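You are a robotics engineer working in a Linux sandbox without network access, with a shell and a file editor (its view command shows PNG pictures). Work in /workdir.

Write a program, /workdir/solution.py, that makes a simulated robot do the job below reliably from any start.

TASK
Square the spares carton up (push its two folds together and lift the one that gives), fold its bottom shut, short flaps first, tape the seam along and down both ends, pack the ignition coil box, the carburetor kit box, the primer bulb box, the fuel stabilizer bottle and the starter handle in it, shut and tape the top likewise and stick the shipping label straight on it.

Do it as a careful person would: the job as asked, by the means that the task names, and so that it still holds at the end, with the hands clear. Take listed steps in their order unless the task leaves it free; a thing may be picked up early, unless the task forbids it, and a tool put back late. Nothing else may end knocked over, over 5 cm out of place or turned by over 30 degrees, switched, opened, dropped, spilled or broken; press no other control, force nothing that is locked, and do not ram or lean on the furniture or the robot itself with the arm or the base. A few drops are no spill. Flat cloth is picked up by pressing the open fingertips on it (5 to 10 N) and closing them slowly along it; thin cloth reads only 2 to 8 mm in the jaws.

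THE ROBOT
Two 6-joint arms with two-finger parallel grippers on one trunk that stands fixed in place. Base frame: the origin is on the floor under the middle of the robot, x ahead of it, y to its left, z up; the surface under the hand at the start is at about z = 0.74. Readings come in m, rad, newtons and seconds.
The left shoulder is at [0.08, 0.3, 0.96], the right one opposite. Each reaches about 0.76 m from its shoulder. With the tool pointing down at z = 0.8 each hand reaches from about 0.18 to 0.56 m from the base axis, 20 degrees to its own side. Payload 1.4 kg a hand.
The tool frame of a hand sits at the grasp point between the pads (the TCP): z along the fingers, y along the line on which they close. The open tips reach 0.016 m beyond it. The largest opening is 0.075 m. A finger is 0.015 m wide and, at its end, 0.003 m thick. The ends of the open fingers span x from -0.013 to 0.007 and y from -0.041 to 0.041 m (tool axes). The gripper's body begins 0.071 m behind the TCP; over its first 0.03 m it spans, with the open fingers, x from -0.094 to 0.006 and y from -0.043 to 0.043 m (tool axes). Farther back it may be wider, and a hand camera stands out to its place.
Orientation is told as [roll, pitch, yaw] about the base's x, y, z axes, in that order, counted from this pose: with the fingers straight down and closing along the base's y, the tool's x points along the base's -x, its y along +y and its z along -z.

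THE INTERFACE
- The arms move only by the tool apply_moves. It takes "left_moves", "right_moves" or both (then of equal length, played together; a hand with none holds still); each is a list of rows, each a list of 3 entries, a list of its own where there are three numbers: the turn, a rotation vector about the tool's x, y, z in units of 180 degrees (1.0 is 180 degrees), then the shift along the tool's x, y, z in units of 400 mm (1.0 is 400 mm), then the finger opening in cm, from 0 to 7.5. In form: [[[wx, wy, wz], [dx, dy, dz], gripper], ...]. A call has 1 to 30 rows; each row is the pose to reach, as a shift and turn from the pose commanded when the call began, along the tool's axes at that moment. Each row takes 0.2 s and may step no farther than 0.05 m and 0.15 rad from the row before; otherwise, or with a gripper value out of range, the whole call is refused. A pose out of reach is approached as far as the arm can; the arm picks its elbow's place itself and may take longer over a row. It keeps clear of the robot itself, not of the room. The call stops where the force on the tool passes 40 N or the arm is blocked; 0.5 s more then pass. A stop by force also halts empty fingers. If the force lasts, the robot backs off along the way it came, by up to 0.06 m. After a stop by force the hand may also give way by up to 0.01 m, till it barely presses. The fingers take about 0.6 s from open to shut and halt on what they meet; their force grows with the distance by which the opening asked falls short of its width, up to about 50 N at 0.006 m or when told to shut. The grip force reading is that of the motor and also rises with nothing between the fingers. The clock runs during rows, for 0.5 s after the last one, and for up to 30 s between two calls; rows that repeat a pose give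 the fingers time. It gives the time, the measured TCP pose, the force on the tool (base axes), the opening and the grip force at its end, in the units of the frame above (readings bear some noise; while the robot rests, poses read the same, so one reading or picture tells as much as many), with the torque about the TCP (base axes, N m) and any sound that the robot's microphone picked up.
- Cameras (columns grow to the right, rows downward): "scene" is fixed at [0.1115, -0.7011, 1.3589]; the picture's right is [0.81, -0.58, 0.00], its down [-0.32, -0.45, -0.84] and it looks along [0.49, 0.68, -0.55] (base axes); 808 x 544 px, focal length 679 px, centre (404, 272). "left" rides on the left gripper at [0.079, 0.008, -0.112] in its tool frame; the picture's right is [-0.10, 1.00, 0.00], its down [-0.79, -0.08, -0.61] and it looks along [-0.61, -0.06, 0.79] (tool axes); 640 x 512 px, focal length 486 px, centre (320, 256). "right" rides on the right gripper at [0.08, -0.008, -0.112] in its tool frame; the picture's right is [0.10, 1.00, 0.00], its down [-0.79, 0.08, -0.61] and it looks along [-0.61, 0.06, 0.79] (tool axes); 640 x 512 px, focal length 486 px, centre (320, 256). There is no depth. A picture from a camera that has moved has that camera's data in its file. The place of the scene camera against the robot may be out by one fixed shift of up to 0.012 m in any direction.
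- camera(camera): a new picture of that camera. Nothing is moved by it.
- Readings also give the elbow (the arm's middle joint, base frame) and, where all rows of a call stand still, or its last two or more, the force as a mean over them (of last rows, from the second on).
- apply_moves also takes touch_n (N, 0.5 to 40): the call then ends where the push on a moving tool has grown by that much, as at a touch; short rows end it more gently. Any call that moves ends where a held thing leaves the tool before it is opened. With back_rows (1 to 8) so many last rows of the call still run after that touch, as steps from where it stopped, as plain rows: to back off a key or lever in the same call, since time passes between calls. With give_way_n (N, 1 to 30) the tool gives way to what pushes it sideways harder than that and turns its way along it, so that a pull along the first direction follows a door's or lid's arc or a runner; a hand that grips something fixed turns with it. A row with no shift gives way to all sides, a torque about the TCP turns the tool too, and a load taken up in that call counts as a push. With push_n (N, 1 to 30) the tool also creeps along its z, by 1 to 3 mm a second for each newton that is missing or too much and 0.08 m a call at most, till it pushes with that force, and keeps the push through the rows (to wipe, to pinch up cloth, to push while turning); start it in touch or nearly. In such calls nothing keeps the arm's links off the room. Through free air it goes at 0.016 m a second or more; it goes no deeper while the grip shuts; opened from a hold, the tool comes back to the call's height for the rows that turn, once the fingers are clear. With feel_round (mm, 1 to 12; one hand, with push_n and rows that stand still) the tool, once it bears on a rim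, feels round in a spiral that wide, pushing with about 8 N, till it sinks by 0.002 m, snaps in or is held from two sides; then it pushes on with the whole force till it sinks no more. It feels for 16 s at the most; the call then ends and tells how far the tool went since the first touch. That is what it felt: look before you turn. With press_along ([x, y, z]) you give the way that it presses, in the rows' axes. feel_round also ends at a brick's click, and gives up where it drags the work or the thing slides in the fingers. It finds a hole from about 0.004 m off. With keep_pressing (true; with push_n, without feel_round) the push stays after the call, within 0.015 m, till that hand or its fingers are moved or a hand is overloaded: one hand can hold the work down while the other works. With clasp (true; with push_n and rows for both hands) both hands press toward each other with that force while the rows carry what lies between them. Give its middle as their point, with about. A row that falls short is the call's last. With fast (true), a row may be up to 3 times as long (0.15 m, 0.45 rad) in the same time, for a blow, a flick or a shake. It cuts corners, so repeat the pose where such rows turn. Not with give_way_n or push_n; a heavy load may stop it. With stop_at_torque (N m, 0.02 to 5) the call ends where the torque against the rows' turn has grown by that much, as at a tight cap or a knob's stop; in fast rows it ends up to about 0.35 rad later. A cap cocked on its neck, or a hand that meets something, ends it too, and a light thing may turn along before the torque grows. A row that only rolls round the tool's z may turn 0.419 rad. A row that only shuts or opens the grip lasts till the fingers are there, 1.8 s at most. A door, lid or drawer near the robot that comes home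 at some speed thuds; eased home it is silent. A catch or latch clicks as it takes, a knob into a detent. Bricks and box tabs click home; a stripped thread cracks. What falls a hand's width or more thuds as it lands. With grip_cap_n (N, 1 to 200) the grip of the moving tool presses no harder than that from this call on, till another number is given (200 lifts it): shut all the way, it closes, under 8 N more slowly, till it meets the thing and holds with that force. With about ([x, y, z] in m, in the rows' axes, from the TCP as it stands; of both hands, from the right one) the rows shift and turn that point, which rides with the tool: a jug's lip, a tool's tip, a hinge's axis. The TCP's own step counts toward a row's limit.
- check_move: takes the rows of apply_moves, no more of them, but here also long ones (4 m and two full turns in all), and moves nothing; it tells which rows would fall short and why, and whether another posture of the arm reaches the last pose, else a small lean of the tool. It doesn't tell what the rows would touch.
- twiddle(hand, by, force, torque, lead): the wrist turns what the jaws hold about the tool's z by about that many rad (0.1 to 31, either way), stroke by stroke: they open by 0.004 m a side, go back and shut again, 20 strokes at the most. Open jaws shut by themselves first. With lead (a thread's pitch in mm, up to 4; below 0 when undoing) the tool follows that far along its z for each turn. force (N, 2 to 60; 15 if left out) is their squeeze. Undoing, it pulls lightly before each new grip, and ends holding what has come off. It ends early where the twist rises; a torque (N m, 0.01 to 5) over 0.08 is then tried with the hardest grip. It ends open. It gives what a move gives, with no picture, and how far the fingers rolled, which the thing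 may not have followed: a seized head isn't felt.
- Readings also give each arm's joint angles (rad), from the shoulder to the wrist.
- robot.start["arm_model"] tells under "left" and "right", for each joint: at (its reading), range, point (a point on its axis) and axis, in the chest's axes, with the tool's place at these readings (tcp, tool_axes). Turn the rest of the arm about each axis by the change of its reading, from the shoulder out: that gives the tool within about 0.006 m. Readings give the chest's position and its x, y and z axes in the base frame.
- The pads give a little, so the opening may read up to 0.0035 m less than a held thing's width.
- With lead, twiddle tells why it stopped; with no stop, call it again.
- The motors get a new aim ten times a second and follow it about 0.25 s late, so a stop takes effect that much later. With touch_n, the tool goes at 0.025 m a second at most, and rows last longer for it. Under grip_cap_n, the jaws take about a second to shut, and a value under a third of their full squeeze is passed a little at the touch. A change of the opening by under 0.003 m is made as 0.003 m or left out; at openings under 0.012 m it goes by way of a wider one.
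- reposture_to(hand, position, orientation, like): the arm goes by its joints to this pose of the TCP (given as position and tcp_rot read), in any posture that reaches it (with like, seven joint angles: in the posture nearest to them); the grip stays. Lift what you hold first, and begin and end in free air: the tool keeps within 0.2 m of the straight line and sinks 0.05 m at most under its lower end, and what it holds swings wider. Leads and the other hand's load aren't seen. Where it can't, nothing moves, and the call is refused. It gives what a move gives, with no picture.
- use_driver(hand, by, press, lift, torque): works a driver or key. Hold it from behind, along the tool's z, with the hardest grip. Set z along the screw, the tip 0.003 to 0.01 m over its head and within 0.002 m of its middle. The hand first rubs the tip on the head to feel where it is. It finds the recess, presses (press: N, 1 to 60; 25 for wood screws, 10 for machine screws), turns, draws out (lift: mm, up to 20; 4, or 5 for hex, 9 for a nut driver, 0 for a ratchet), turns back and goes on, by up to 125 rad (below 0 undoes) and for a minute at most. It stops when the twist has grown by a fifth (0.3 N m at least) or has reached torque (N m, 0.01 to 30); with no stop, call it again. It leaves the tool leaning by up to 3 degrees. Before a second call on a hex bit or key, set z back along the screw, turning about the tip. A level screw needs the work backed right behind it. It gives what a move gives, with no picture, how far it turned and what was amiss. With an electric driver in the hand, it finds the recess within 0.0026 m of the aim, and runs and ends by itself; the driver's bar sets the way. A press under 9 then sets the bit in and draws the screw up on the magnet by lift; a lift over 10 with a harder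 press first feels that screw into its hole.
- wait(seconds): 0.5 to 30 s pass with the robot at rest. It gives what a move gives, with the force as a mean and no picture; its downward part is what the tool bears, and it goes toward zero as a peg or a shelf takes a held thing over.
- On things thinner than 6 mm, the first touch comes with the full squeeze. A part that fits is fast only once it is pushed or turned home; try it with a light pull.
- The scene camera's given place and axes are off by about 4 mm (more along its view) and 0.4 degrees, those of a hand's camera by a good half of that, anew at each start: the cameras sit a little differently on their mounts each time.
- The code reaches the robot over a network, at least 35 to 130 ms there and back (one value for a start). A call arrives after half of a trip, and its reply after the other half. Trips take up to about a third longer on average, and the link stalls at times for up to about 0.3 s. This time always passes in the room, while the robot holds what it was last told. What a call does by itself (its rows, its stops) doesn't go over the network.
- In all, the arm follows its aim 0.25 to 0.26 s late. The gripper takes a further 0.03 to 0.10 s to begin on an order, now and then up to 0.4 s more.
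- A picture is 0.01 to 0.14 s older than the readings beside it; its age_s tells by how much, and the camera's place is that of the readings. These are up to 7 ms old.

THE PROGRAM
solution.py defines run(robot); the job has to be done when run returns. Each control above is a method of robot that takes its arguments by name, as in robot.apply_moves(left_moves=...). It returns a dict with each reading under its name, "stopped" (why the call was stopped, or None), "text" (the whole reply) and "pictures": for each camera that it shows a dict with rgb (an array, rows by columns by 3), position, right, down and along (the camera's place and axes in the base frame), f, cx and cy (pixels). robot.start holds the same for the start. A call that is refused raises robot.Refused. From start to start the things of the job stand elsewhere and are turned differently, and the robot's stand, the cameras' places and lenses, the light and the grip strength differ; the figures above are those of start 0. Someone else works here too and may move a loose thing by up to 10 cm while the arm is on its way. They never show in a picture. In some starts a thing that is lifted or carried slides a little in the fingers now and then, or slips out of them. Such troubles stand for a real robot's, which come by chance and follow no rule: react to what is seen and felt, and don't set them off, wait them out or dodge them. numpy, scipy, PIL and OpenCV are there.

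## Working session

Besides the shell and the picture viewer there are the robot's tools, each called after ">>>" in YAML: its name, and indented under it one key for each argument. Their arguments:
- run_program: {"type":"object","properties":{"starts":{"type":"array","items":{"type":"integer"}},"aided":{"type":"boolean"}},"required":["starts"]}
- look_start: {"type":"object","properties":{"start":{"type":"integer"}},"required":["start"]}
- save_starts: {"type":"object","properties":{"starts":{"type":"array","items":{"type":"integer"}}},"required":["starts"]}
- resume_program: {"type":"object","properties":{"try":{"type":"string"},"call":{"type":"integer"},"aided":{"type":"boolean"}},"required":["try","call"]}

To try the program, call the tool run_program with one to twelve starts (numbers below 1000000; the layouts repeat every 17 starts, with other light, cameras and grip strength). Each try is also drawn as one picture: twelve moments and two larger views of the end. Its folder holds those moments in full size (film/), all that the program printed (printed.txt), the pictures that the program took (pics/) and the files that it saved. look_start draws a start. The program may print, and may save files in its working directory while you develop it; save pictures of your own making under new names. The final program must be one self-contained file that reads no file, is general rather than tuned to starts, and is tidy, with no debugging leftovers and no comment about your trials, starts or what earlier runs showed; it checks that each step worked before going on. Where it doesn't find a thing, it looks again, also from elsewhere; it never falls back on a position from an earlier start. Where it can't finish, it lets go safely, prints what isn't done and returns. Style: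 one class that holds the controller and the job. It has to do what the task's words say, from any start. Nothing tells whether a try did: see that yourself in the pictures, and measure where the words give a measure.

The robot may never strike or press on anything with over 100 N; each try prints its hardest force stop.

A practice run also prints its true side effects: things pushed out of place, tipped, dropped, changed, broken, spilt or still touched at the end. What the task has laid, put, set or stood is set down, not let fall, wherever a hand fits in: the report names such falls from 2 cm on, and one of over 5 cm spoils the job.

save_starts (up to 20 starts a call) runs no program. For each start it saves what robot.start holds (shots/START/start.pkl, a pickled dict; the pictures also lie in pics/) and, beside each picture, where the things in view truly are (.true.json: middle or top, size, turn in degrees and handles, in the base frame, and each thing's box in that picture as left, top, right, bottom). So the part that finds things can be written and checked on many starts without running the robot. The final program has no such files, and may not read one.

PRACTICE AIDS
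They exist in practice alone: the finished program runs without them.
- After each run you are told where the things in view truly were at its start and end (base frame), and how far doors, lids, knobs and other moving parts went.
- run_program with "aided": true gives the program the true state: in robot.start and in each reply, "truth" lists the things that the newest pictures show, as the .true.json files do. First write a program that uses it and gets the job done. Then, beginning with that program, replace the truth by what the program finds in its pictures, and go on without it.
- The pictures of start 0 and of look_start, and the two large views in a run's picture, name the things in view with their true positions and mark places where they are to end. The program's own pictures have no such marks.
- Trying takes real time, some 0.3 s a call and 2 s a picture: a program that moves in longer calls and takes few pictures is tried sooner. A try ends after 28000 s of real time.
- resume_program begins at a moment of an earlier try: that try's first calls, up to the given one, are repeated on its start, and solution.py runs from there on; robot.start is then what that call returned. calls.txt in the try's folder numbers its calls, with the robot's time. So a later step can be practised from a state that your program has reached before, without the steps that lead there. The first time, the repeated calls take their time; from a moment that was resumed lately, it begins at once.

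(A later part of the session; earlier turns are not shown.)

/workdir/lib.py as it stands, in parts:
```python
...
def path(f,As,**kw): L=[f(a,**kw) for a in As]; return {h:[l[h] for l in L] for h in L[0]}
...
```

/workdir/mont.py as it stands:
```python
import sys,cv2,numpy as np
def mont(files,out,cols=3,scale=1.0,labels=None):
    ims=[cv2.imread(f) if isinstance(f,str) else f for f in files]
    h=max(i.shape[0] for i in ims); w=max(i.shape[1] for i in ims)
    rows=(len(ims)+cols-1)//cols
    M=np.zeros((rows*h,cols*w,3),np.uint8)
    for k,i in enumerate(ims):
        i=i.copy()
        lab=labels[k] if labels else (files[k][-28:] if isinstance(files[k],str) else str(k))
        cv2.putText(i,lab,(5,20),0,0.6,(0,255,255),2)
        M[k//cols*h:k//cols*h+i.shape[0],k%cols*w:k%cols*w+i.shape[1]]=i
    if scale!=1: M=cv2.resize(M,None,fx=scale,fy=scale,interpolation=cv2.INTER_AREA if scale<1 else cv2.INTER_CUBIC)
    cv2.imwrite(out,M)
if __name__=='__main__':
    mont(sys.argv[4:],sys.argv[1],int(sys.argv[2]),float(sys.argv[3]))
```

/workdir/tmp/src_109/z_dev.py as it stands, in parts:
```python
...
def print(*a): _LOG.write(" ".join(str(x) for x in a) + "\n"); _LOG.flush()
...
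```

>>> run_program:
  starts: [123,124,125,126,168,185,140,141,142,143,202,136]

```text
start 123: the program ran to its end; ended at 1695 s after 999 calls; force stops 0; side effects: none; picture: runs/110_start123/film.png
truly, at the start (base frame, m): ignition coil box middle [0.669, 0.243, 0.758], turned 135.0 degrees; spares carton inside top [0.403, -0.028, 0.818], turned -71.0 degrees; carburetor kit box middle [0.671, 0.404, 0.752], turned -152.0 degrees; primer bulb box middle [0.454, 0.275, 0.756], turned -168.0 degrees; fuel stabilizer bottle middle [0.295, 0.397, 0.753], turned -147.0 degrees; starter handle middle [0.269, 0.21, 0.75], turned 7.0 degrees; shipping label middle [0.495, -0.359, 0.815], turned -100.0 degrees; red tape gun middle [0.283, -0.389, 0.769], turned 92.0 degrees; label feeder middle [0.52, -0.363, 0.777], turned -100.0 degrees; spares carton right bottom flap middle [0.423, -0.211, 0.744], turned to -0.0 degrees (shut 90.0, open 0.0); spares carton back bottom flap middle [0.409, -0.184, 0.751], turned to 0.0 degrees (shut 90.0, open 0.0); spares carton back wall middle [0.491, -0.156, 0.751], turned to 178.0 degrees (shut 90.0, open 0.0); spares carton front bottom flap middle [0.361, -0.042, 0.742], turned to 0.0 degrees (shut 90.0, open 0.0)
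truly, at the end (base frame, m): spares carton middle [0.457, -0.01, 0.79], turned -102.0 degrees; shipping label middle [0.351, 0.013, 0.84], turned -13.0 degrees; red tape gun middle [0.286, -0.384, 0.769], turned 92.0 degrees; label feeder middle [0.52, -0.363, 0.777], turned -100.0 degrees; spares carton right wall middle [0.359, -0.101, 0.79], turned to 88.4 degrees (shut 90.0, open 0.0); spares carton right top flap middle [0.366, -0.064, 0.834], turned to 90.0 degrees (shut 90.0, open 0.0)
truly, parts that move: spares carton right bottom flap turns from 90 (shut) to 0 (open) degrees: -0 at the start, -0 to 156.3 on the way, 89.7 at the end; spares carton back bottom flap turns from 90 (shut) to 0 (open) degrees: 0 at the start, -1.6 to 90.5 on the way, 90 at the end; spares carton back wall turns from 90 (shut) to 0 (open) degrees: 178 at the start, 45 to 178 on the way, 91.6 at the end; spares carton front bottom flap turns from 90 (shut) to 0 (open) degrees: 0 at the start, -1.5 to 90.4 on the way, 90.2 at the end; spares carton left top flap turns from 90 (shut) to 0 (open) degrees: 0 at the start, -81.9 to 141.2 on the way, 90 at the end; spares carton left wall turns from 90 (shut) to 0 (open) degrees: 2 at the start, 2 to 135 on the way, 88.4 at the end; spares carton left bottom flap turns from 90 (shut) to 0 (open) degrees: 0 at the start, 0 to 153.5 on the way, 89.7 at the end; spares carton front top flap turns from 90 (shut) to 0 (open) degrees: 0 at the start, 0 to 90.3 on the way, 90.2 at the end
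Trouble: the primer bulb box wasn't gripped as it should be
Trouble: the carburetor kit box wasn't gripped as it should be
Trouble: the carburetor kit box wasn't gripped as it should be
Trouble: the carburetor kit box wasn't where it had been
Trouble: the carburetor kit box wasn't where it had been
Trouble: the primer bulb box wasn't where it had been

start 124: the program ran to its end; ended at 1516 s after 875 calls; force stops 0; side effects: none; picture: runs/110_start124/film.png
truly, at the start (base frame, m): spares carton middle [0.417, 0.001, 0.742], turned -97.0 degrees; ignition coil box middle [0.59, 0.006, 0.758], turned 93.0 degrees; spares carton inside top [0.375, 0.007, 0.818], turned -97.0 degrees; carburetor kit box middle [0.467, 0.41, 0.752], turned 36.0 degrees; primer bulb box middle [0.552, 0.189, 0.756], turned -59.0 degrees; fuel stabilizer bottle middle [0.445, 0.216, 0.753], turned -170.0 degrees; starter handle middle [0.311, 0.275, 0.75], turned 52.0 degrees; shipping label middle [0.534, -0.302, 0.815], turned -93.0 degrees; spares carton back bottom flap middle [0.312, -0.136, 0.751], turned to 0.0 degrees (shut 90.0, open 0.0); spares carton back wall middle [0.398, -0.147, 0.751], turned to 178.0 degrees (shut 90.0, open 0.0); spares carton front bottom flap middle [0.332, 0.013, 0.742], turned to 0.0 degrees (shut 90.0, open 0.0); spares carton left bottom flap middle [0.339, 0.042, 0.748], turned to 0.0 degrees (shut 90.0, open 0.0); spares carton left wall middle [0.421, 0.031, 0.748], turned to 2.0 degrees (shut 90.0, open 0.0); spares carton back top flap middle [0.484, -0.158, 0.751], turned to 0.0 degrees (shut 90.0, open 0.0); spares carton front top flap middle [0.503, -0.01, 0.742], turned to 0.0 degrees (shut 90.0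, open 0.0); spares carton left top flap middle [0.503, 0.021, 0.748], turned to 0.0 degrees (shut 90.0, open 0.0)
truly, at the end (base frame, m): spares carton middle [0.476, -0.015, 0.79], turned -99.0 degrees; shipping label middle [0.367, 0.004, 0.84], turned -8.0 degrees; red tape gun middle [0.351, -0.4, 0.769], turned 79.0 degrees; label feeder middle [0.56, -0.303, 0.777], turned -93.0 degrees; spares carton right wall middle [0.383, -0.109, 0.79], turned to 90.5 degrees (shut 90.0, open 0.0)
truly, parts that move: spares carton back bottom flap turns from 90 (shut) to 0 (open) degrees: 0 at the start, -0.9 to 90.5 on the way, 90.2 at the end; spares carton back wall turns from 90 (shut) to 0 (open) degrees: 178 at the start, 45 to 178 on the way, 89.5 at the end; spares carton front bottom flap turns from 90 (shut) to 0 (open) degrees: 0 at the start, 0 to 90.6 on the way, 90.2 at the end; spares carton left bottom flap turns from 90 (shut) to 0 (open) degrees: 0 at the start, 0 to 149.5 on the way, 89.7 at the end; spares carton left wall turns from 90 (shut) to 0 (open) degrees: 2 at the start, 2 to 135 on the way, 90.5 at the end; spares carton back top flap turns from 90 (shut) to 0 (open) degrees: 0 at the start, 0 to 90.3 on the way, 90.3 at the end; spares carton front top flap turns from 90 (shut) to 0 (open) degrees: 0 at the start, -0.1 to 90.3 on the way, 90.2 at the end; spares carton left top flap turns from 90 (shut) to 0 (open) degrees: 0 at the start, -79.6 to 142 on the way, 90 at the end
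Trouble: the short flaps didn't go down
Trouble: the ignition coil box has slipped out of the left hand

start 125: the program ran to its end; ended at 1384 s after 758 calls; force stops 0; side effects: none; picture: runs/110_start125/film.png
truly, at the start (base frame, m): ignition coil box middle [0.446, 0.341, 0.758], turned -116.0 degrees; spares carton inside top [0.281, 0.025, 0.818], turned -25.0 degrees; carburetor kit box middle [0.558, 0.472, 0.752], turned 178.0 degrees; primer bulb box middle [0.427, 0.484, 0.756], turned -119.0 degrees; fuel stabilizer bottle middle [0.583, 0.268, 0.753], turned -17.0 degrees; starter handle middle [0.315, 0.428, 0.75], turned 33.0 degrees; shipping label middle [0.441, -0.318, 0.815], turned -112.0 degrees; spares carton left bottom flap middle [0.237, 0.001, 0.748], turned to 0.0 degrees (shut 90.0, open 0.0); spares carton front bottom flap middle [0.263, -0.015, 0.742], turned to 0.0 degrees (shut 90.0, open 0.0); spares carton left wall middle [0.271, 0.076, 0.748], turned to 2.0 degrees (shut 90.0, open 0.0); spares carton back bottom flap middle [0.399, -0.078, 0.751], turned to 0.0 degrees (shut 90.0, open 0.0); spares carton back wall middle [0.435, 0.0, 0.751], turned to 178.0 degrees (shut 90.0, open 0.0); spares carton left top flap middle [0.306, 0.151, 0.748], turned to 0.0 degrees (shut 90.0, open 0.0); spares carton front top flap middle [0.335, 0.142, 0.742], turned to 0.0 degrees (shut 90.0, open 0.0); spares carton right bottom flap middle [0.428, -0.087, 0.744], turned to -0.0 degrees (shut 90.0, open 0.0); spares carton back top flap middle [0.471, 0.079, 0.751], turned to 0.0 degrees (shut 90.0, open 0.0)
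truly, at the end (base frame, m): spares carton middle [0.337, 0.072, 0.79], turned 39.0 degrees; shipping label middle [0.365, 0.028, 0.84], turned -51.0 degrees; red tape gun middle [0.289, -0.41, 0.769], turned 89.0 degrees; label feeder middle [0.466, -0.328, 0.777], turned -113.0 degrees
truly, parts that move: spares carton left bottom flap turns from 90 (shut) to 0 (open) degrees: 0 at the start, 0 to 156.8 on the way, 89.8 at the end; spares carton front bottom flap turns from 90 (shut) to 0 (open) degrees: 0 at the start, -0.7 to 90.5 on the way, 90 at the end; spares carton left wall turns from 90 (shut) to 0 (open) degrees: 2 at the start, 2 to 135 on the way, 90.9 at the end; spares carton back bottom flap turns from 90 (shut) to 0 (open) degrees: 0 at the start, 0 to 90.5 on the way, 90 at the end; spares carton back wall turns from 90 (shut) to 0 (open) degrees: 178 at the start, 45 to 178 on the way, 89.1 at the end; spares carton left top flap turns from 90 (shut) to 0 (open) degrees: 0 at the start, -82 to 142 on the way, 90 at the end; spares carton front top flap turns from 90 (shut) to 0 (open) degrees: 0 at the start, -0.6 to 90.3 on the way, 90.3 at the end; spares carton right bottom flap turns from 90 (shut) to 0 (open) degrees: -0 at the start, -0.1 to 149.2 on the way, 89.7 at the end

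start 126: the program ran to its end; ended at 1412 s after 808 calls; force stops 0; side effects: none; picture: runs/110_start126/film.png
truly, at the start (base frame, m): spares carton middle [0.425, 0.12, 0.742], turned -67.0 degrees; ignition coil box middle [0.522, 0.35, 0.758], turned -41.0 degrees; spares carton inside top [0.387, 0.103, 0.818], turned -67.0 degrees; carburetor kit box middle [0.628, 0.495, 0.752], turned -71.0 degrees; primer bulb box middle [0.259, 0.448, 0.756], turned -3.0 degrees; fuel stabilizer bottle middle [0.606, 0.163, 0.753], turned 30.0 degrees; starter handle middle [0.284, 0.272, 0.75], turned 120.0 degrees; shipping label middle [0.538, -0.285, 0.815], turned -128.0 degrees; spares carton front bottom flap middle [0.346, 0.086, 0.742], turned to 0.0 degrees (shut 90.0, open 0.0); spares carton left bottom flap middle [0.338, 0.115, 0.748], turned to 0.0 degrees (shut 90.0, open 0.0); spares carton back bottom flap middle [0.404, -0.052, 0.751], turned to 0.0 degrees (shut 90.0, open 0.0); spares carton right bottom flap middle [0.419, -0.078, 0.744], turned to -0.0 degrees (shut 90.0, open 0.0); spares carton left wall middle [0.414, 0.147, 0.748], turned to 2.0 degrees (shut 90.0, open 0.0); spares carton back wall middle [0.484, -0.019, 0.751], turned to 178.0 degrees (shut 90.0, open 0.0); spares carton right wall middle [0.495, -0.046, 0.744], turned to 2.0 degrees (shut 90.0, open 0.0); spares carton left top flap middle [0.49, 0.179, 0.748], turned to 0.0 degrees (shut 90.0, open 0.0)
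truly, at the end (base frame, m): spares carton middle [0.35, 0.082, 0.79], turned 28.0 degrees; shipping label middle [0.38, 0.043, 0.84], turned -61.0 degrees; red tape gun middle [0.336, -0.314, 0.769], turned 101.0 degrees; label feeder middle [0.558, -0.301, 0.777], turned -128.0 degrees
truly, parts that move: spares carton front bottom flap turns from 90 (shut) to 0 (open) degrees: 0 at the start, -2.3 to 90.5 on the way, 90 at the end; spares carton left bottom flap turns from 90 (shut) to 0 (open) degrees: 0 at the start, 0 to 152 on the way, 89.9 at the end; spares carton back bottom flap turns from 90 (shut) to 0 (open) degrees: 0 at the start, -1.9 to 90.5 on the way, 90 at the end; spares carton right bottom flap turns from 90 (shut) to 0 (open) degrees: -0 at the start, -0 to 155.6 on the way, 89.7 at the end; spares carton left wall turns from 90 (shut) to 0 (open) degrees: 2 at the start, 2 to 135 on the way, 88.9 at the end; spares carton back wall turns from 90 (shut) to 0 (open) degrees: 178 at the start, 45 to 178 on the way, 91.1 at the end; spares carton right wall turns from 90 (shut) to 0 (open) degrees: 2 at the start, 2 to 135 on the way, 88.9 at the end; spares carton left top flap turns from 90 (shut) to 0 (open) degrees: 0 at the start, -79.8 to 142 on the way, 90 at the end

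start 168: the program ran to its end; ended at 1848 s after 1035 calls; force stops 0; side effects: none; picture: runs/110_start168/film.png
truly, at the start (base frame, m): spares carton middle [0.301, -0.247, 0.742], turned -125.0 degrees; ignition coil box middle [0.477, -0.168, 0.758], turned 41.0 degrees; spares carton inside top [0.266, -0.223, 0.818], turned -125.0 degrees; carburetor kit box middle [0.6, -0.028, 0.752], turned 48.0 degrees; primer bulb box middle [0.513, 0.047, 0.756], turned 43.0 degrees; fuel stabilizer bottle middle [0.357, 0.067, 0.753], turned -119.0 degrees; starter handle middle [0.368, -0.039, 0.75], turned 42.0 degrees; spares carton left top flap middle [0.386, -0.269, 0.748], turned to 0.0 degrees (shut 90.0, open 0.0); spares carton front top flap middle [0.372, -0.296, 0.742], turned to 0.0 degrees (shut 90.0, open 0.0); spares carton left wall middle [0.318, -0.222, 0.748], turned to 2.0 degrees (shut 90.0, open 0.0); spares carton back top flap middle [0.287, -0.42, 0.751], turned to 0.0 degrees (shut 90.0, open 0.0); spares carton back wall middle [0.216, -0.37, 0.751], turned to 178.0 degrees (shut 90.0, open 0.0); spares carton left bottom flap middle [0.25, -0.175, 0.748], turned to 0.0 degrees (shut 90.0, open 0.0); leaflet middle [0.486, -0.491, 0.873], turned -137.0 degrees; spares carton front bottom flap middle [0.23, -0.198, 0.742], turned to 0.0 degrees (shut 90.0, open 0.0); spares carton back bottom flap middle [0.145, -0.321, 0.751], turned to 0.0 degrees (shut 90.0, open 0.0)
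truly, at the end (base frame, m): spares carton middle [0.353, 0.067, 0.79], turned 29.0 degrees; shipping label middle [0.412, -0.029, 0.84], turned -63.0 degrees; leaflet middle [0.486, -0.491, 0.873], turned -137.0 degrees; label feeder middle [0.063, -0.55, 0.777], turned -157.0 degrees
truly, parts that move: spares carton left top flap turns from 90 (shut) to 0 (open) degrees: 0 at the start, -84.4 to 142.1 on the way, 90 at the end; spares carton front top flap turns from 90 (shut) to 0 (open) degrees: 0 at the start, -0.1 to 90.3 on the way, 90.3 at the end; spares carton left wall turns from 90 (shut) to 0 (open) degrees: 2 at the start, 2 to 133.4 on the way, 89.2 at the end; spares carton back top flap turns from 90 (shut) to 0 (open) degrees: 0 at the start, -1.1 to 90.3 on the way, 90.3 at the end; spares carton back wall turns from 90 (shut) to 0 (open) degrees: 178 at the start, 46.6 to 178 on the way, 90.8 at the end; spares carton left bottom flap turns from 90 (shut) to 0 (open) degrees: 0 at the start, 0 to 156.8 on the way, 89.8 at the end; spares carton front bottom flap turns from 90 (shut) to 0 (open) degrees: 0 at the start, 0 to 90.6 on the way, 90 at the end; spares carton back bottom flap turns from 90 (shut) to 0 (open) degrees: 0 at the start, 0 to 90.5 on the way, 90 at the end
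Trouble: the tape has a gap, or doesn't hold the flaps down

start 185: the program ran to its end; ended at 1928 s after 1050 calls; force stops 0; side effects: none; picture: runs/110_start185/film.png
truly, at the start (base frame, m): spares carton middle [0.301, -0.247, 0.742], turned -125.0 degrees; ignition coil box middle [0.477, -0.168, 0.758], turned 41.0 degrees; spares carton inside top [0.266, -0.223, 0.818], turned -125.0 degrees; carburetor kit box middle [0.6, -0.028, 0.752], turned 48.0 degrees; primer bulb box middle [0.513, 0.047, 0.756], turned 43.0 degrees; fuel stabilizer bottle middle [0.357, 0.067, 0.753], turned -119.0 degrees; starter handle middle [0.368, -0.039, 0.75], turned 42.0 degrees; shipping label middle [0.053, -0.526, 0.815], turned -157.0 degrees; spares carton back top flap middle [0.287, -0.42, 0.751], turned to 0.0 degrees (shut 90.0, open 0.0); spares carton back wall middle [0.216, -0.37, 0.751], turned to 178.0 degrees (shut 90.0, open 0.0); spares carton front top flap middle [0.372, -0.296, 0.742], turned to 0.0 degrees (shut 90.0, open 0.0); spares carton left top flap middle [0.386, -0.269, 0.748], turned to 0.0 degrees (shut 90.0, open 0.0); spares carton left wall middle [0.318, -0.222, 0.748], turned to 2.0 degrees (shut 90.0, open 0.0); spares carton back bottom flap middle [0.145, -0.321, 0.751], turned to 0.0 degrees (shut 90.0, open 0.0); spares carton front bottom flap middle [0.23, -0.198, 0.742], turned to 0.0 degrees (shut 90.0, open 0.0); leaflet middle [0.486, -0.491, 0.873], turned -137.0 degrees
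truly, at the end (base frame, m): spares carton middle [0.357, 0.066, 0.79], turned 26.0 degrees; shipping label middle [0.074, -0.506, 0.815], turned -171.0 degrees; leaflet middle [0.486, -0.491, 0.873], turned -137.0 degrees; label feeder middle [0.077, -0.532, 0.777], turned -171.0 degrees
truly, parts that move: spares carton back top flap turns from 90 (shut) to 0 (open) degrees: 0 at the start, -0.1 to 90.3 on the way, 90.3 at the end; spares carton back wall turns from 90 (shut) to 0 (open) degrees: 178 at the start, 45.2 to 178 on the way, 90.8 at the end; spares carton front top flap turns from 90 (shut) to 0 (open) degrees: 0 at the start, 0 to 90.3 on the way, 90.3 at the end; spares carton left top flap turns from 90 (shut) to 0 (open) degrees: 0 at the start, -89.7 to 142.1 on the way, 90 at the end; spares carton left wall turns from 90 (shut) to 0 (open) degrees: 2 at the start, 2 to 134.8 on the way, 89.2 at the end; spares carton back bottom flap turns from 90 (shut) to 0 (open) degrees: 0 at the start, -0.2 to 90.6 on the way, 90 at the end; spares carton front bottom flap turns from 90 (shut) to 0 (open) degrees: 0 at the start, -0.6 to 90.6 on the way, 90 at the end; spares carton right wall turns from 90 (shut) to 0 (open) degrees: 2 at the start, 2 to 134.8 on the way, 89.2 at the end
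Trouble: the tape didn't stick
Trouble: the ignition coil box has slipped out of the right hand
Trouble: the label feeder wasn't where it had been
Trouble: the label is out of reach
Trouble: the label is out of reach
Trouble: the label is out of reach
Trouble: the label is out of reach
Trouble: the label is out of reach
Trouble: the label is out of reach
Not done: labelling the carton, putting the tape gun back, making sure of the label

start 140: the program ran to its end; ended at 1423 s after 809 calls; force stops 0; side effects: none; picture: runs/110_start140/film.png
truly, at the start (base frame, m): spares carton middle [0.442, -0.015, 0.742], turned -71.0 degrees; ignition coil box middle [0.67, 0.242, 0.758], turned 135.0 degrees; spares carton inside top [0.403, -0.028, 0.818], turned -71.0 degrees; carburetor kit box middle [0.671, 0.404, 0.752], turned -152.0 degrees; primer bulb box middle [0.454, 0.275, 0.756], turned -168.0 degrees; fuel stabilizer bottle middle [0.295, 0.397, 0.753], turned -147.0 degrees; starter handle middle [0.269, 0.21, 0.75], turned 7.0 degrees; shipping label middle [0.495, -0.359, 0.815], turned -100.0 degrees; spares carton left bottom flap middle [0.355, -0.013, 0.748], turned to 0.0 degrees (shut 90.0, open 0.0); spares carton front bottom flap middle [0.361, -0.043, 0.742], turned to 0.0 degrees (shut 90.0, open 0.0); spares carton back bottom flap middle [0.409, -0.184, 0.751], turned to 0.0 degrees (shut 90.0, open 0.0); spares carton left wall middle [0.433, 0.014, 0.748], turned to 2.0 degrees (shut 90.0, open 0.0); spares carton back wall middle [0.491, -0.156, 0.751], turned to 178.0 degrees (shut 90.0, open 0.0); spares carton left top flap middle [0.511, 0.041, 0.748], turned to 0.0 degrees (shut 90.0, open 0.0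); spares carton front top flap middle [0.524, 0.013, 0.742], turned to 0.0 degrees (shut 90.0, open 0.0); spares carton back top flap middle [0.573, -0.128, 0.751], turned to 0.0 degrees (shut 90.0, open 0.0)
truly, at the end (base frame, m): spares carton middle [0.456, -0.023, 0.79], turned -101.0 degrees; shipping label middle [0.347, 0.0, 0.84], turned -10.0 degrees; red tape gun middle [0.281, -0.388, 0.769], turned 90.0 degrees; label feeder middle [0.52, -0.364, 0.777], turned -100.0 degrees; spares carton right wall middle [0.361, -0.113, 0.79], turned to 91.0 degrees (shut 90.0, open 0.0); spares carton right top flap middle [0.369, -0.076, 0.834], turned to 90.0 degrees (shut 90.0, open 0.0)
truly, parts that move: spares carton left bottom flap turns from 90 (shut) to 0 (open) degrees: 0 at the start, 0 to 157.5 on the way, 89.7 at the end; spares carton front bottom flap turns from 90 (shut) to 0 (open) degrees: 0 at the start, 0 to 90.5 on the way, 90 at the end; spares carton back bottom flap turns from 90 (shut) to 0 (open) degrees: 0 at the start, 0 to 90.6 on the way, 90 at the end; spares carton left wall turns from 90 (shut) to 0 (open) degrees: 2 at the start, 2 to 135 on the way, 91 at the end; spares carton back wall turns from 90 (shut) to 0 (open) degrees: 178 at the start, 45 to 178 on the way, 89 at the end; spares carton left top flap turns from 90 (shut) to 0 (open) degrees: 0 at the start, -88 to 142 on the way, 90 at the end; spares carton front top flap turns from 90 (shut) to 0 (open) degrees: 0 at the start, -0.5 to 90.3 on the way, 90.2 at the end; spares carton back top flap turns from 90 (shut) to 0 (open) degrees: 0 at the start, 0 to 90.3 on the way, 90.3 at the end

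start 141: the program ran to its end; ended at 1417 s after 800 calls; force stops 0; side effects: none; picture: runs/110_start141/film.png
truly, at the start (base frame, m): ignition coil box middle [0.59, 0.006, 0.758], turned 93.0 degrees; spares carton inside top [0.375, 0.007, 0.818], turned -97.0 degrees; carburetor kit box middle [0.467, 0.41, 0.752], turned 36.0 degrees; primer bulb box middle [0.552, 0.189, 0.756], turned -59.0 degrees; fuel stabilizer bottle middle [0.445, 0.216, 0.753], turned -170.0 degrees; starter handle middle [0.311, 0.275, 0.75], turned 52.0 degrees; shipping label middle [0.534, -0.302, 0.815], turned -93.0 degrees; spares carton back bottom flap middle [0.312, -0.136, 0.751], turned to 0.0 degrees (shut 90.0, open 0.0); spares carton back wall middle [0.398, -0.147, 0.751], turned to 178.0 degrees (shut 90.0, open 0.0); spares carton right bottom flap middle [0.312, -0.166, 0.744], turned to -0.0 degrees (shut 90.0, open 0.0); spares carton front bottom flap middle [0.332, 0.013, 0.742], turned to 0.0 degrees (shut 90.0, open 0.0); spares carton left bottom flap middle [0.339, 0.042, 0.748], turned to 0.0 degrees (shut 90.0, open 0.0); spares carton left wall middle [0.421, 0.031, 0.748], turned to 2.0 degrees (shut 90.0, open 0.0); spares carton back top flap middle [0.484, -0.158, 0.751], turned to 0.0 degrees (shut 90.0, open 0.0); spares carton front top flap middle [0.503, -0.01, 0.742], turned to 0.0 degrees (shut 90.0, open 0.0); spares carton left top flap middle [0.503, 0.021, 0.748], turned to 0.0 degrees (shut 90.0, open 0.0)
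truly, at the end (base frame, m): spares carton middle [0.479, -0.005, 0.79], turned -100.0 degrees; shipping label middle [0.369, 0.01, 0.84], turned -10.0 degrees; red tape gun middle [0.348, -0.4, 0.769], turned 78.0 degrees; label feeder middle [0.56, -0.303, 0.777], turned -93.0 degrees; spares carton right wall middle [0.383, -0.099, 0.79], turned to 87.9 degrees (shut 90.0, open 0.0)
truly, parts that move: spares carton back bottom flap turns from 90 (shut) to 0 (open) degrees: 0 at the start, 0 to 90.4 on the way, 90.1 at the end; spares carton back wall turns from 90 (shut) to 0 (open) degrees: 178 at the start, 45 to 178 on the way, 92.1 at the end; spares carton right bottom flap turns from 90 (shut) to 0 (open) degrees: -0 at the start, -0 to 155.2 on the way, 89.7 at the end; spares carton front bottom flap turns from 90 (shut) to 0 (open) degrees: 0 at the start, 0 to 90.5 on the way, 90.1 at the end; spares carton left bottom flap turns from 90 (shut) to 0 (open) degrees: 0 at the start, 0 to 155.9 on the way, 89.7 at the end; spares carton left wall turns from 90 (shut) to 0 (open) degrees: 2 at the start, 2 to 135 on the way, 87.9 at the end; spares carton back top flap turns from 90 (shut) to 0 (open) degrees: 0 at the start, -0.7 to 90.3 on the way, 90.2 at the end; spares carton front top flap turns from 90 (shut) to 0 (open) degrees: 0 at the start, -0.3 to 90.3 on the way, 90.2 at the end
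Trouble: stopped in row 15 (left hand): the arm was blocked (hand on something outside); the commanded pose is now the measured one

start 142: the program ran to its end; ended at 1384 s after 757 calls; force stops 0; side effects: none; picture: runs/110_start142/film.png
truly, at the start (base frame, m): ignition coil box middle [0.446, 0.341, 0.758], turned -116.0 degrees; spares carton inside top [0.281, 0.025, 0.818], turned -25.0 degrees; carburetor kit box middle [0.558, 0.472, 0.752], turned 178.0 degrees; primer bulb box middle [0.427, 0.484, 0.756], turned -119.0 degrees; fuel stabilizer bottle middle [0.583, 0.268, 0.753], turned -17.0 degrees; starter handle middle [0.315, 0.428, 0.75], turned 33.0 degrees; shipping label middle [0.441, -0.318, 0.815], turned -112.0 degrees; spares carton left bottom flap middle [0.237, 0.001, 0.748], turned to 0.0 degrees (shut 90.0, open 0.0); spares carton front bottom flap middle [0.263, -0.015, 0.742], turned to 0.0 degrees (shut 90.0, open 0.0); spares carton left wall middle [0.271, 0.076, 0.748], turned to 2.0 degrees (shut 90.0, open 0.0); spares carton back bottom flap middle [0.399, -0.078, 0.751], turned to 0.0 degrees (shut 90.0, open 0.0); spares carton back wall middle [0.435, 0.0, 0.751], turned to 178.0 degrees (shut 90.0, open 0.0); spares carton left top flap middle [0.306, 0.151, 0.748], turned to 0.0 degrees (shut 90.0, open 0.0); spares carton front top flap middle [0.335, 0.142, 0.742], turned to 0.0 degrees (shut 90.0, open 0.0); spares carton right bottom flap middle [0.428, -0.087, 0.744], turned to -0.0 degrees (shut 90.0, open 0.0); spares carton back top flap middle [0.471, 0.079, 0.751], turned to 0.0 degrees (shut 90.0, open 0.0)
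truly, at the end (base frame, m): spares carton middle [0.337, 0.061, 0.79], turned 40.0 degrees; shipping label middle [0.371, 0.026, 0.84], turned -50.0 degrees; red tape gun middle [0.292, -0.411, 0.769], turned 89.0 degrees; label feeder middle [0.465, -0.328, 0.777], turned -112.0 degrees
truly, parts that move: spares carton left bottom flap turns from 90 (shut) to 0 (open) degrees: 0 at the start, 0 to 156.5 on the way, 89.9 at the end; spares carton front bottom flap turns from 90 (shut) to 0 (open) degrees: 0 at the start, 0 to 90.6 on the way, 90 at the end; spares carton left wall turns from 90 (shut) to 0 (open) degrees: 2 at the start, 2 to 135 on the way, 89.1 at the end; spares carton back bottom flap turns from 90 (shut) to 0 (open) degrees: 0 at the start, 0 to 90.5 on the way, 90 at the end; spares carton back wall turns from 90 (shut) to 0 (open) degrees: 178 at the start, 45 to 178 on the way, 90.9 at the end; spares carton left top flap turns from 90 (shut) to 0 (open) degrees: 0 at the start, -79.9 to 142 on the way, 90 at the end; spares carton front top flap turns from 90 (shut) to 0 (open) degrees: 0 at the start, 0 to 90.3 on the way, 90.3 at the end; spares carton right bottom flap turns from 90 (shut) to 0 (open) degrees: -0 at the start, -0.1 to 150.6 on the way, 89.7 at the end

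start 143: the program ran to its end; ended at 1525 s after 869 calls; force stops 0; side effects: none; picture: runs/110_start143/film.png
truly, at the start (base frame, m): spares carton middle [0.425, 0.12, 0.742], turned -67.0 degrees; ignition coil box middle [0.522, 0.35, 0.758], turned -41.0 degrees; spares carton inside top [0.387, 0.103, 0.818], turned -67.0 degrees; carburetor kit box middle [0.628, 0.495, 0.752], turned -71.0 degrees; primer bulb box middle [0.259, 0.448, 0.756], turned -3.0 degrees; fuel stabilizer bottle middle [0.606, 0.164, 0.753], turned 30.0 degrees; starter handle middle [0.284, 0.272, 0.75], turned 120.0 degrees; shipping label middle [0.538, -0.285, 0.815], turned -128.0 degrees; spares carton back bottom flap middle [0.404, -0.052, 0.751], turned to 0.0 degrees (shut 90.0, open 0.0); spares carton front bottom flap middle [0.346, 0.086, 0.742], turned to 0.0 degrees (shut 90.0, open 0.0); spares carton left bottom flap middle [0.338, 0.115, 0.748], turned to 0.0 degrees (shut 90.0, open 0.0); spares carton right bottom flap middle [0.419, -0.078, 0.744], turned to -0.0 degrees (shut 90.0, open 0.0); spares carton back wall middle [0.484, -0.018, 0.751], turned to 178.0 degrees (shut 90.0, open 0.0); spares carton left wall middle [0.414, 0.147, 0.748], turned to 2.0 degrees (shut 90.0, open 0.0); spares carton right wall middle [0.495, -0.046, 0.744], turned to 2.0 degrees (shut 90.0, open 0.0); red tape gun middle [0.336, -0.32, 0.769], turned 102.0 degrees
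truly, at the end (base frame, m): spares carton middle [0.345, 0.079, 0.79], turned 30.0 degrees; shipping label middle [0.376, 0.047, 0.84], turned -61.0 degrees; red tape gun middle [0.338, -0.322, 0.769], turned 101.0 degrees; label feeder middle [0.558, -0.301, 0.777], turned -128.0 degrees
truly, parts that move: spares carton back bottom flap turns from 90 (shut) to 0 (open) degrees: 0 at the start, 0 to 90.4 on the way, 90 at the end; spares carton front bottom flap turns from 90 (shut) to 0 (open) degrees: 0 at the start, 0 to 90.5 on the way, 90 at the end; spares carton left bottom flap turns from 90 (shut) to 0 (open) degrees: 0 at the start, 0 to 160.1 on the way, 89.8 at the end; spares carton right bottom flap turns from 90 (shut) to 0 (open) degrees: -0 at the start, -0 to 150.9 on the way, 89.7 at the end; spares carton back wall turns from 90 (shut) to 0 (open) degrees: 178 at the start, 45 to 178 on the way, 92 at the end; spares carton left wall turns from 90 (shut) to 0 (open) degrees: 2 at the start, 2 to 135 on the way, 88 at the end; spares carton right wall turns from 90 (shut) to 0 (open) degrees: 2 at the start, 2 to 135 on the way, 88 at the end; spares carton left top flap turns from 90 (shut) to 0 (open) degrees: 0 at the start, -82.7 to 142.1 on the way, 90 at the end
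Trouble: the carburetor kit box has slipped out of the left hand
Trouble: the carburetor kit box has slipped out of the left hand
Trouble: the tape gun has slipped out of the right hand

start 202: the program ran to its end; ended at 1774 s after 972 calls; force stops 0; side effects: none; picture: runs/110_start202/film.png
truly, at the start (base frame, m): spares carton middle [0.301, -0.247, 0.742], turned -125.0 degrees; ignition coil box middle [0.477, -0.168, 0.758], turned 41.0 degrees; spares carton inside top [0.266, -0.223, 0.818], turned -125.0 degrees; carburetor kit box middle [0.6, -0.028, 0.752], turned 48.0 degrees; primer bulb box middle [0.513, 0.047, 0.756], turned 43.0 degrees; fuel stabilizer bottle middle [0.357, 0.067, 0.753], turned -119.0 degrees; starter handle middle [0.368, -0.039, 0.75], turned 42.0 degrees; shipping label middle [0.053, -0.526, 0.815], turned -157.0 degrees; spares carton left wall middle [0.318, -0.222, 0.748], turned to 2.0 degrees (shut 90.0, open 0.0); spares carton back wall middle [0.216, -0.37, 0.751], turned to 178.0 degrees (shut 90.0, open 0.0); spares carton front bottom flap middle [0.23, -0.198, 0.742], turned to 0.0 degrees (shut 90.0, open 0.0); spares carton left bottom flap middle [0.25, -0.175, 0.748], turned to 0.0 degrees (shut 90.0, open 0.0); spares carton front top flap middle [0.372, -0.296, 0.742], turned to 0.0 degrees (shut 90.0, open 0.0); spares carton left top flap middle [0.386, -0.269, 0.748], turned to 0.0 degrees (shut 90.0, open 0.0); spares carton back bottom flap middle [0.145, -0.321, 0.751], turned to 0.0 degrees (shut 90.0, open 0.0); spares carton back top flap middle [0.287, -0.419, 0.751], turned to 0.0 degrees (shut 90.0, open 0.0)
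truly, at the end (base frame, m): spares carton middle [0.346, 0.077, 0.79], turned 27.0 degrees; shipping label middle [0.408, -0.024, 0.84], turned -64.0 degrees; leaflet middle [0.487, -0.485, 0.873], turned -137.0 degrees; label feeder middle [0.063, -0.55, 0.777], turned -157.0 degrees
truly, parts that move: spares carton left wall turns from 90 (shut) to 0 (open) degrees: 2 at the start, 2 to 134.4 on the way, 88.3 at the end; spares carton back wall turns from 90 (shut) to 0 (open) degrees: 178 at the start, 45.6 to 178 on the way, 91.7 at the end; spares carton front bottom flap turns from 90 (shut) to 0 (open) degrees: 0 at the start, 0 to 90.5 on the way, 90 at the end; spares carton left bottom flap turns from 90 (shut) to 0 (open) degrees: 0 at the start, 0 to 157 on the way, 89.8 at the end; spares carton front top flap turns from 90 (shut) to 0 (open) degrees: 0 at the start, 0 to 90.3 on the way, 90.2 at the end; spares carton left top flap turns from 90 (shut) to 0 (open) degrees: 0 at the start, -83.5 to 142.1 on the way, 90 at the end; spares carton back bottom flap turns from 90 (shut) to 0 (open) degrees: 0 at the start, 0 to 90.4 on the way, 90 at the end; spares carton back top flap turns from 90 (shut) to 0 (open) degrees: 0 at the start, -0.1 to 90.3 on the way, 90.3 at the end
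Trouble: the fuel stabilizer bottle wasn't gripped as it should be

start 136: the program ran to its end; ended at 1514 s after 879 calls; force stops 0; side effects: none; picture: runs/110_start136/film.png
truly, at the start (base frame, m): spares carton middle [0.35, 0.036, 0.742], turned 2.0 degrees; ignition coil box middle [0.581, 0.358, 0.758], turned 4.0 degrees; spares carton inside top [0.352, -0.007, 0.818], turned 2.0 degrees; carburetor kit box middle [0.345, 0.229, 0.752], turned 122.0 degrees; primer bulb box middle [0.476, 0.298, 0.756], turned -134.0 degrees; fuel stabilizer bottle middle [0.307, 0.458, 0.753], turned 176.0 degrees; starter handle middle [0.248, 0.343, 0.75], turned -90.0 degrees; shipping label middle [0.534, -0.339, 0.815], turned -63.0 degrees; spares carton left bottom flap middle [0.323, -0.048, 0.748], turned to 0.0 degrees (shut 90.0, open 0.0); spares carton left wall middle [0.32, 0.034, 0.748], turned to 2.0 degrees (shut 90.0, open 0.0); spares carton front bottom flap middle [0.353, -0.051, 0.742], turned to 0.0 degrees (shut 90.0, open 0.0); spares carton left top flap middle [0.317, 0.117, 0.748], turned to 0.0 degrees (shut 90.0, open 0.0); spares carton front top flap middle [0.347, 0.122, 0.742], turned to 0.0 degrees (shut 90.0, open 0.0); spares carton back bottom flap middle [0.503, -0.045, 0.751], turned to 0.0 degrees (shut 90.0, open 0.0); spares carton back wall middle [0.5, 0.041, 0.751], turned to 178.0 degrees (shut 90.0, open 0.0); red tape gun middle [0.359, -0.298, 0.769], turned 86.0 degrees
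truly, at the end (base frame, m): spares carton middle [0.459, 0.005, 0.79], turned -101.0 degrees; shipping label middle [0.36, 0.025, 0.84], turned -12.0 degrees; red tape gun middle [0.358, -0.296, 0.769], turned 84.0 degrees; label feeder middle [0.557, -0.327, 0.777], turned -63.0 degrees; spares carton left wall middle [0.403, 0.123, 0.79], turned to 88.4 degrees (shut 90.0, open 0.0); spares carton left top flap middle [0.397, 0.085, 0.834], turned to 90.0 degrees (shut 90.0, open 0.0)
truly, parts that move: spares carton left bottom flap turns from 90 (shut) to 0 (open) degrees: 0 at the start, 0 to 154 on the way, 89.7 at the end; spares carton left wall turns from 90 (shut) to 0 (open) degrees: 2 at the start, 2 to 135 on the way, 88.4 at the end; spares carton front bottom flap turns from 90 (shut) to 0 (open) degrees: 0 at the start, -1.4 to 90.4 on the way, 90 at the end; spares carton left top flap turns from 90 (shut) to 0 (open) degrees: 0 at the start, -80 to 140.7 on the way, 90 at the end; spares carton front top flap turns from 90 (shut) to 0 (open) degrees: 0 at the start, 0 to 90.3 on the way, 90.2 at the end; spares carton back bottom flap turns from 90 (shut) to 0 (open) degrees: 0 at the start, -0.5 to 90.4 on the way, 90 at the end; spares carton back wall turns from 90 (shut) to 0 (open) degrees: 178 at the start, 45 to 178 on the way, 91.6 at the end; spares carton back top flap turns from 90 (shut) to 0 (open) degrees: 0 at the start, -0.5 to 90.3 on the way, 90.3 at the end
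Trouble: the primer bulb box wasn't gripped as it should be
```

```bash
cd /workdir
cmp solution.py tmp/final_109.py && echo same; grep -v "apply_moves$\|camera$" runs/110_start185/calls.txt | tr '\n' ';'; tail -3 runs/110_start185/calls.txt; ls runs/110_start185/film; cat src/h_tape.py | sed -n 1,75p
```

```text
same
290 580.1 s wait;334 660.0 s wait;353 697.2 s wait;387 763.2 s wait;572 1117.2 s wait;678 1287.8 s reposture_to;679 1288.6 s reposture_to;809 1480.1 s wait;828 1514.5 s wait;863 1573.7 s wait;1048 1920.9 s apply_moves
1049 1924.4 s apply_moves
1050 1927.5 s apply_moves
00_0s.png
01_272s.png
02_678s.png
03_1067s.png
04_1301s.png
05_1460s.png
06_1547s.png
07_1754s.png
08_1817s.png
09_1863s.png
10_1884s.png
11_1928s.png

    # ------------------------------------------------------------ taping

    def hold_flaps(self, end, force=15.0):
        """The left hand's open fingers lay both long flaps down, near the end at which the tape will arrive."""
        top, along = seam(self.carton)
        R = frame(-along * sin(38) - UP * cos(38), along)
        stages = [(35, 0.035, 0), (35, 0.005, 0)] + [(angle, 0, (angle - 40) / 5) for angle in range(45, 91, 9)]
        way = [(touching(top + 0.068 * along + (0.056 * cos(angle) + gap) * UP, UP, R), R,
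                min(7.5, 200 * (0.076 - 0.056 * sin(angle))), -UP * push) for angle, gap, push in stages]
        self.travel("left", *way[0][:3])
        self.check_carton()
        self.maybe = [self.carton]
        self.move({"left": way[1:] + [(None, None, None, -force * UP)]}, speed=0.04, hold=2)
        flaps = self.carton.flaps.copy()
        flaps[end] = 90
        self.carton = altered(self.carton, flaps=flaps)

    def take_gun(self):
        if self.things["tape gun"].axes[2, 2] < 0:
            raise RuntimeError("the tape gun lies on its other side")
        self.take("right", "tape gun", GUN_GRASP)

    def return_gun(self):
        if "tape gun" in self.homes:
            if not self.hand["right"].load:
                self.take_gun()
            self.put("right", self.homes["tape gun"])

    def tape(self, end):
        """Tapes a seam, puts the gun back and looks at the tape. A gun that has dropped and is hard to get is left till later."""
        if end not in self.sealed:
            self.roll_tape(end)
        self.park("left")
        if self.failures < 4:
            self.return_gun()
        if not self.tape_is_whole(end):
            if self.runs < 4 or end not in self.carton.taped:
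                self.sealed.discard(end)
                raise RuntimeError("the tape has a gap, or doesn't hold the flaps down")
            print("The tape holds the flaps, but may have a gap.")
        self.runs = 0

    def tape_is_whole(self, end):
        """Whether the tape shows all along its way, and so holds the flaps down."""
        pictures = self.see_carton()
        shut = self.match("carton", altered(bent(self.carton, end, range(4), 90), taped={*self.carton.taped, end}), pictures)[0]
        far, _, near = tape_way(shut)
        for h, (spot, normal) in (("right", far[1:]), ("left", near[::2])):
            pictures += self.view(h, spot, 0.3, facing=normal, above=19)
        whole = all(self.tape_shows(shut, pictures))
        if whole or self.carton.flaps[end, LONG].min() > 75:
            self.carton = shut
        return whole

    def tape_shows(self, carton, pictures):
        """For each stretch of the upper end's seam that is in sight, whether it has the tape's deeper colour."""
        (top, along), (far, _, near) = seam(carton), tape_way(carton)
        cells = [(spot - down * UP, normal) for spot, normal in (far[1:], near[::2]) for down in (0.005, 0.022)]
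        cells += [(top + x * along, UP) for x in np.linspace(-0.096, 0.096, 11)]
        depths = [tape_depth(pictures, *cell, np.cross(UP, along), self.obstacles("carton")) for cell in cells]
        print("   tape", f"#{self.n}", np.round(depths, 2))  #D
        return [depth > 0.1 for depth in depths if not np.isnan(depth)]

    def roll_tape(self, end):
        """Rolls the tape on from end to end and cuts it, while the left hand holds the flaps and the carton.

        The roller goes round the edges without pressing, or it would shoot over them. The tape is heard to rip off
        the roll while it is being laid, and to snap when it is cut."""
        self.stand(end, self.slanted)
        self.park("left")
        self.take_gun()
        self.hold_flaps(end)
        self.trace("held")  #D
        (top, along), (far, over, near) = seam(self.carton), tape_way(self.carton)
```

View /workdir/runs/110_start185/film.png

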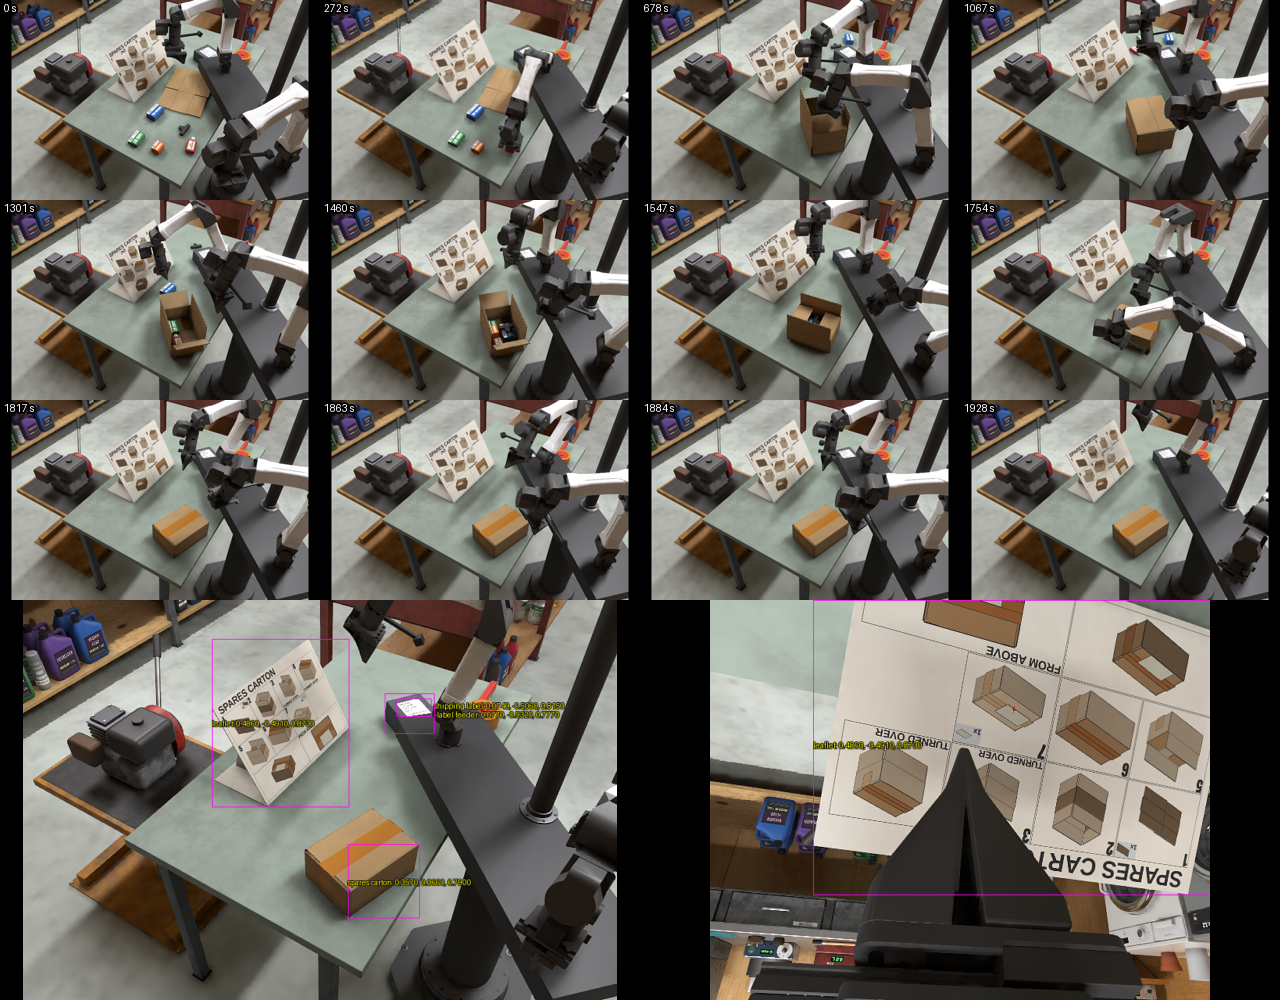

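```bash
cd /workdir; cat > p74.py <<'EOF'
import sys,glob,cv2,numpy as np,os
from mont import mont
d=sys.argv[1]; x0,y0,x1,y1=map(int,sys.argv[2:6]); lo,hi=int(sys.argv[6]),int(sys.argv[7]); step=int(sys.argv[8])
fs=sorted(glob.glob(f'runs/{d}/pics/*scene.png'),key=lambda f:int(os.path.basename(f).split('_')[0]))
fs=[f for f in fs if lo<=int(os.path.basename(f).split('_')[0])<=hi][::step]
print(len(fs))
mont([cv2.imread(f)[y0:y1,x0:x1] for f in fs],'v/a.png',8,1.0,[os.path.basename(f).split('_')[0] for f in fs])
EOF
python3 p74.py 110_start185 440 60 660 220 0 2000 2
```

```text
35
```

View /workdir/v/a.png

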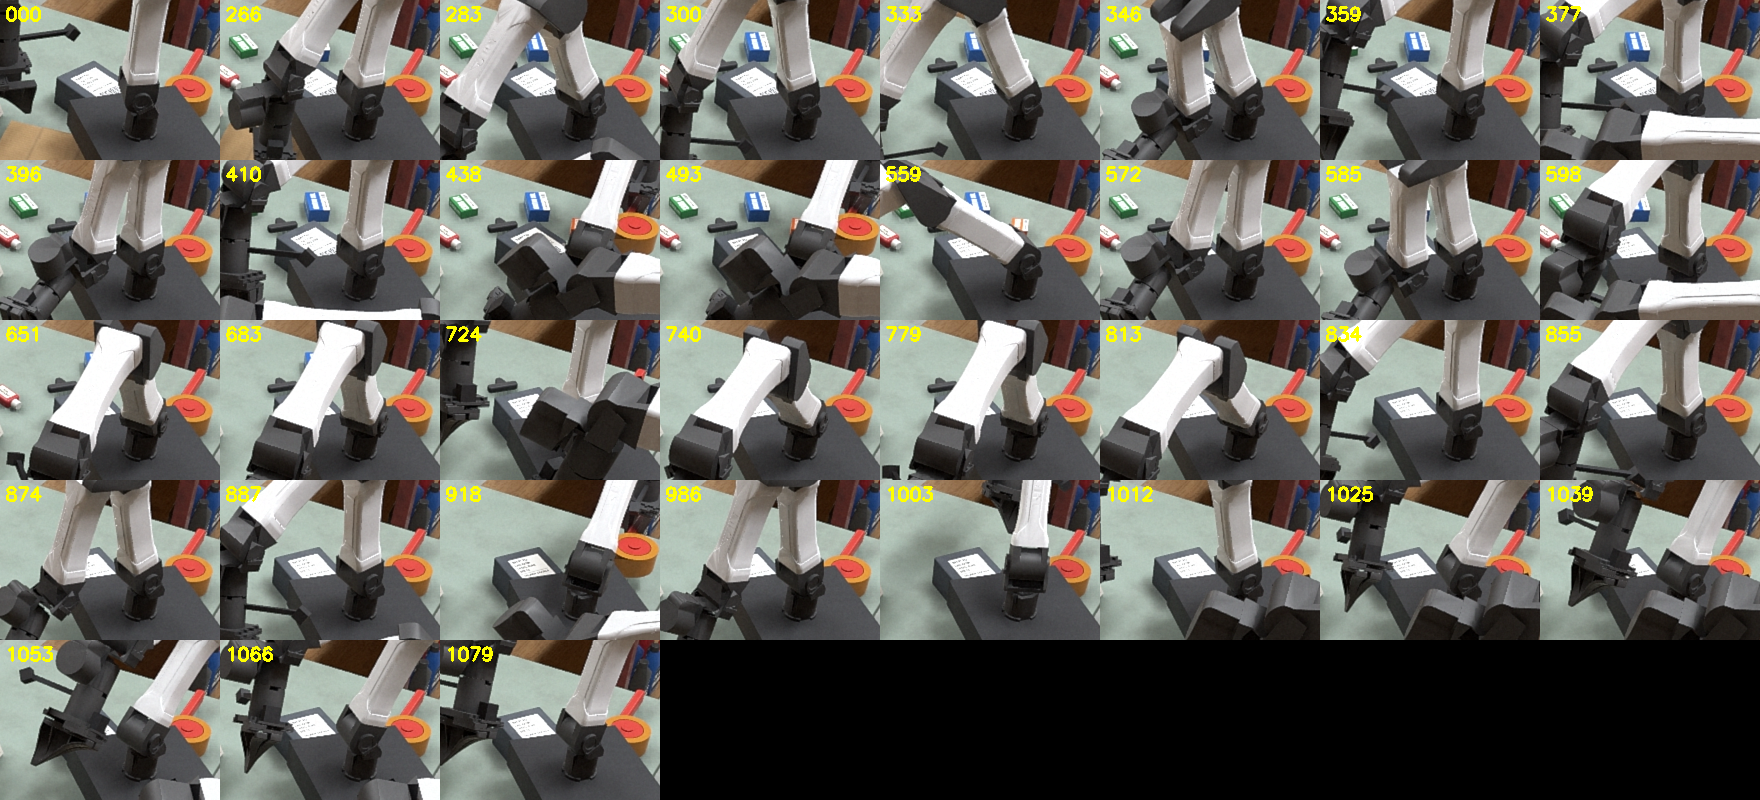

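```bash
cd /workdir; cat > p74.py <<'EOF'
import sys,glob,cv2,numpy as np,os
from mont import mont
d=sys.argv[1]; x0,y0,x1,y1=map(int,sys.argv[2:6]); lo,hi=int(sys.argv[6]),int(sys.argv[7]); step=int(sys.argv[8])
fs=sorted(glob.glob(f'runs/{d}/pics/*scene.png'),key=lambda f:int(os.path.basename(f).split('_')[0]))
ref=cv2.Canny(cv2.resize(cv2.imread(fs[0])[y0:y1,x0:x1],None,fx=2,fy=2,interpolation=cv2.INTER_CUBIC),60,140)>0
fs=[f for f in fs if lo<=int(os.path.basename(f).split('_')[0])<=hi][::step]
ims=[]
for f in fs:
    im=cv2.resize(cv2.imread(f)[y0:y1,x0:x1],None,fx=2,fy=2,interpolation=cv2.INTER_CUBIC); im[ref]=(0,0,255); ims.append(im)
print(len(fs))
mont(ims,'v/a.png',8,1.0,[os.path.basename(f).split('_')[0] for f in fs])
EOF
python3 p74.py 110_start185 480 105 585 190 390 850 1
```

```text
30
```

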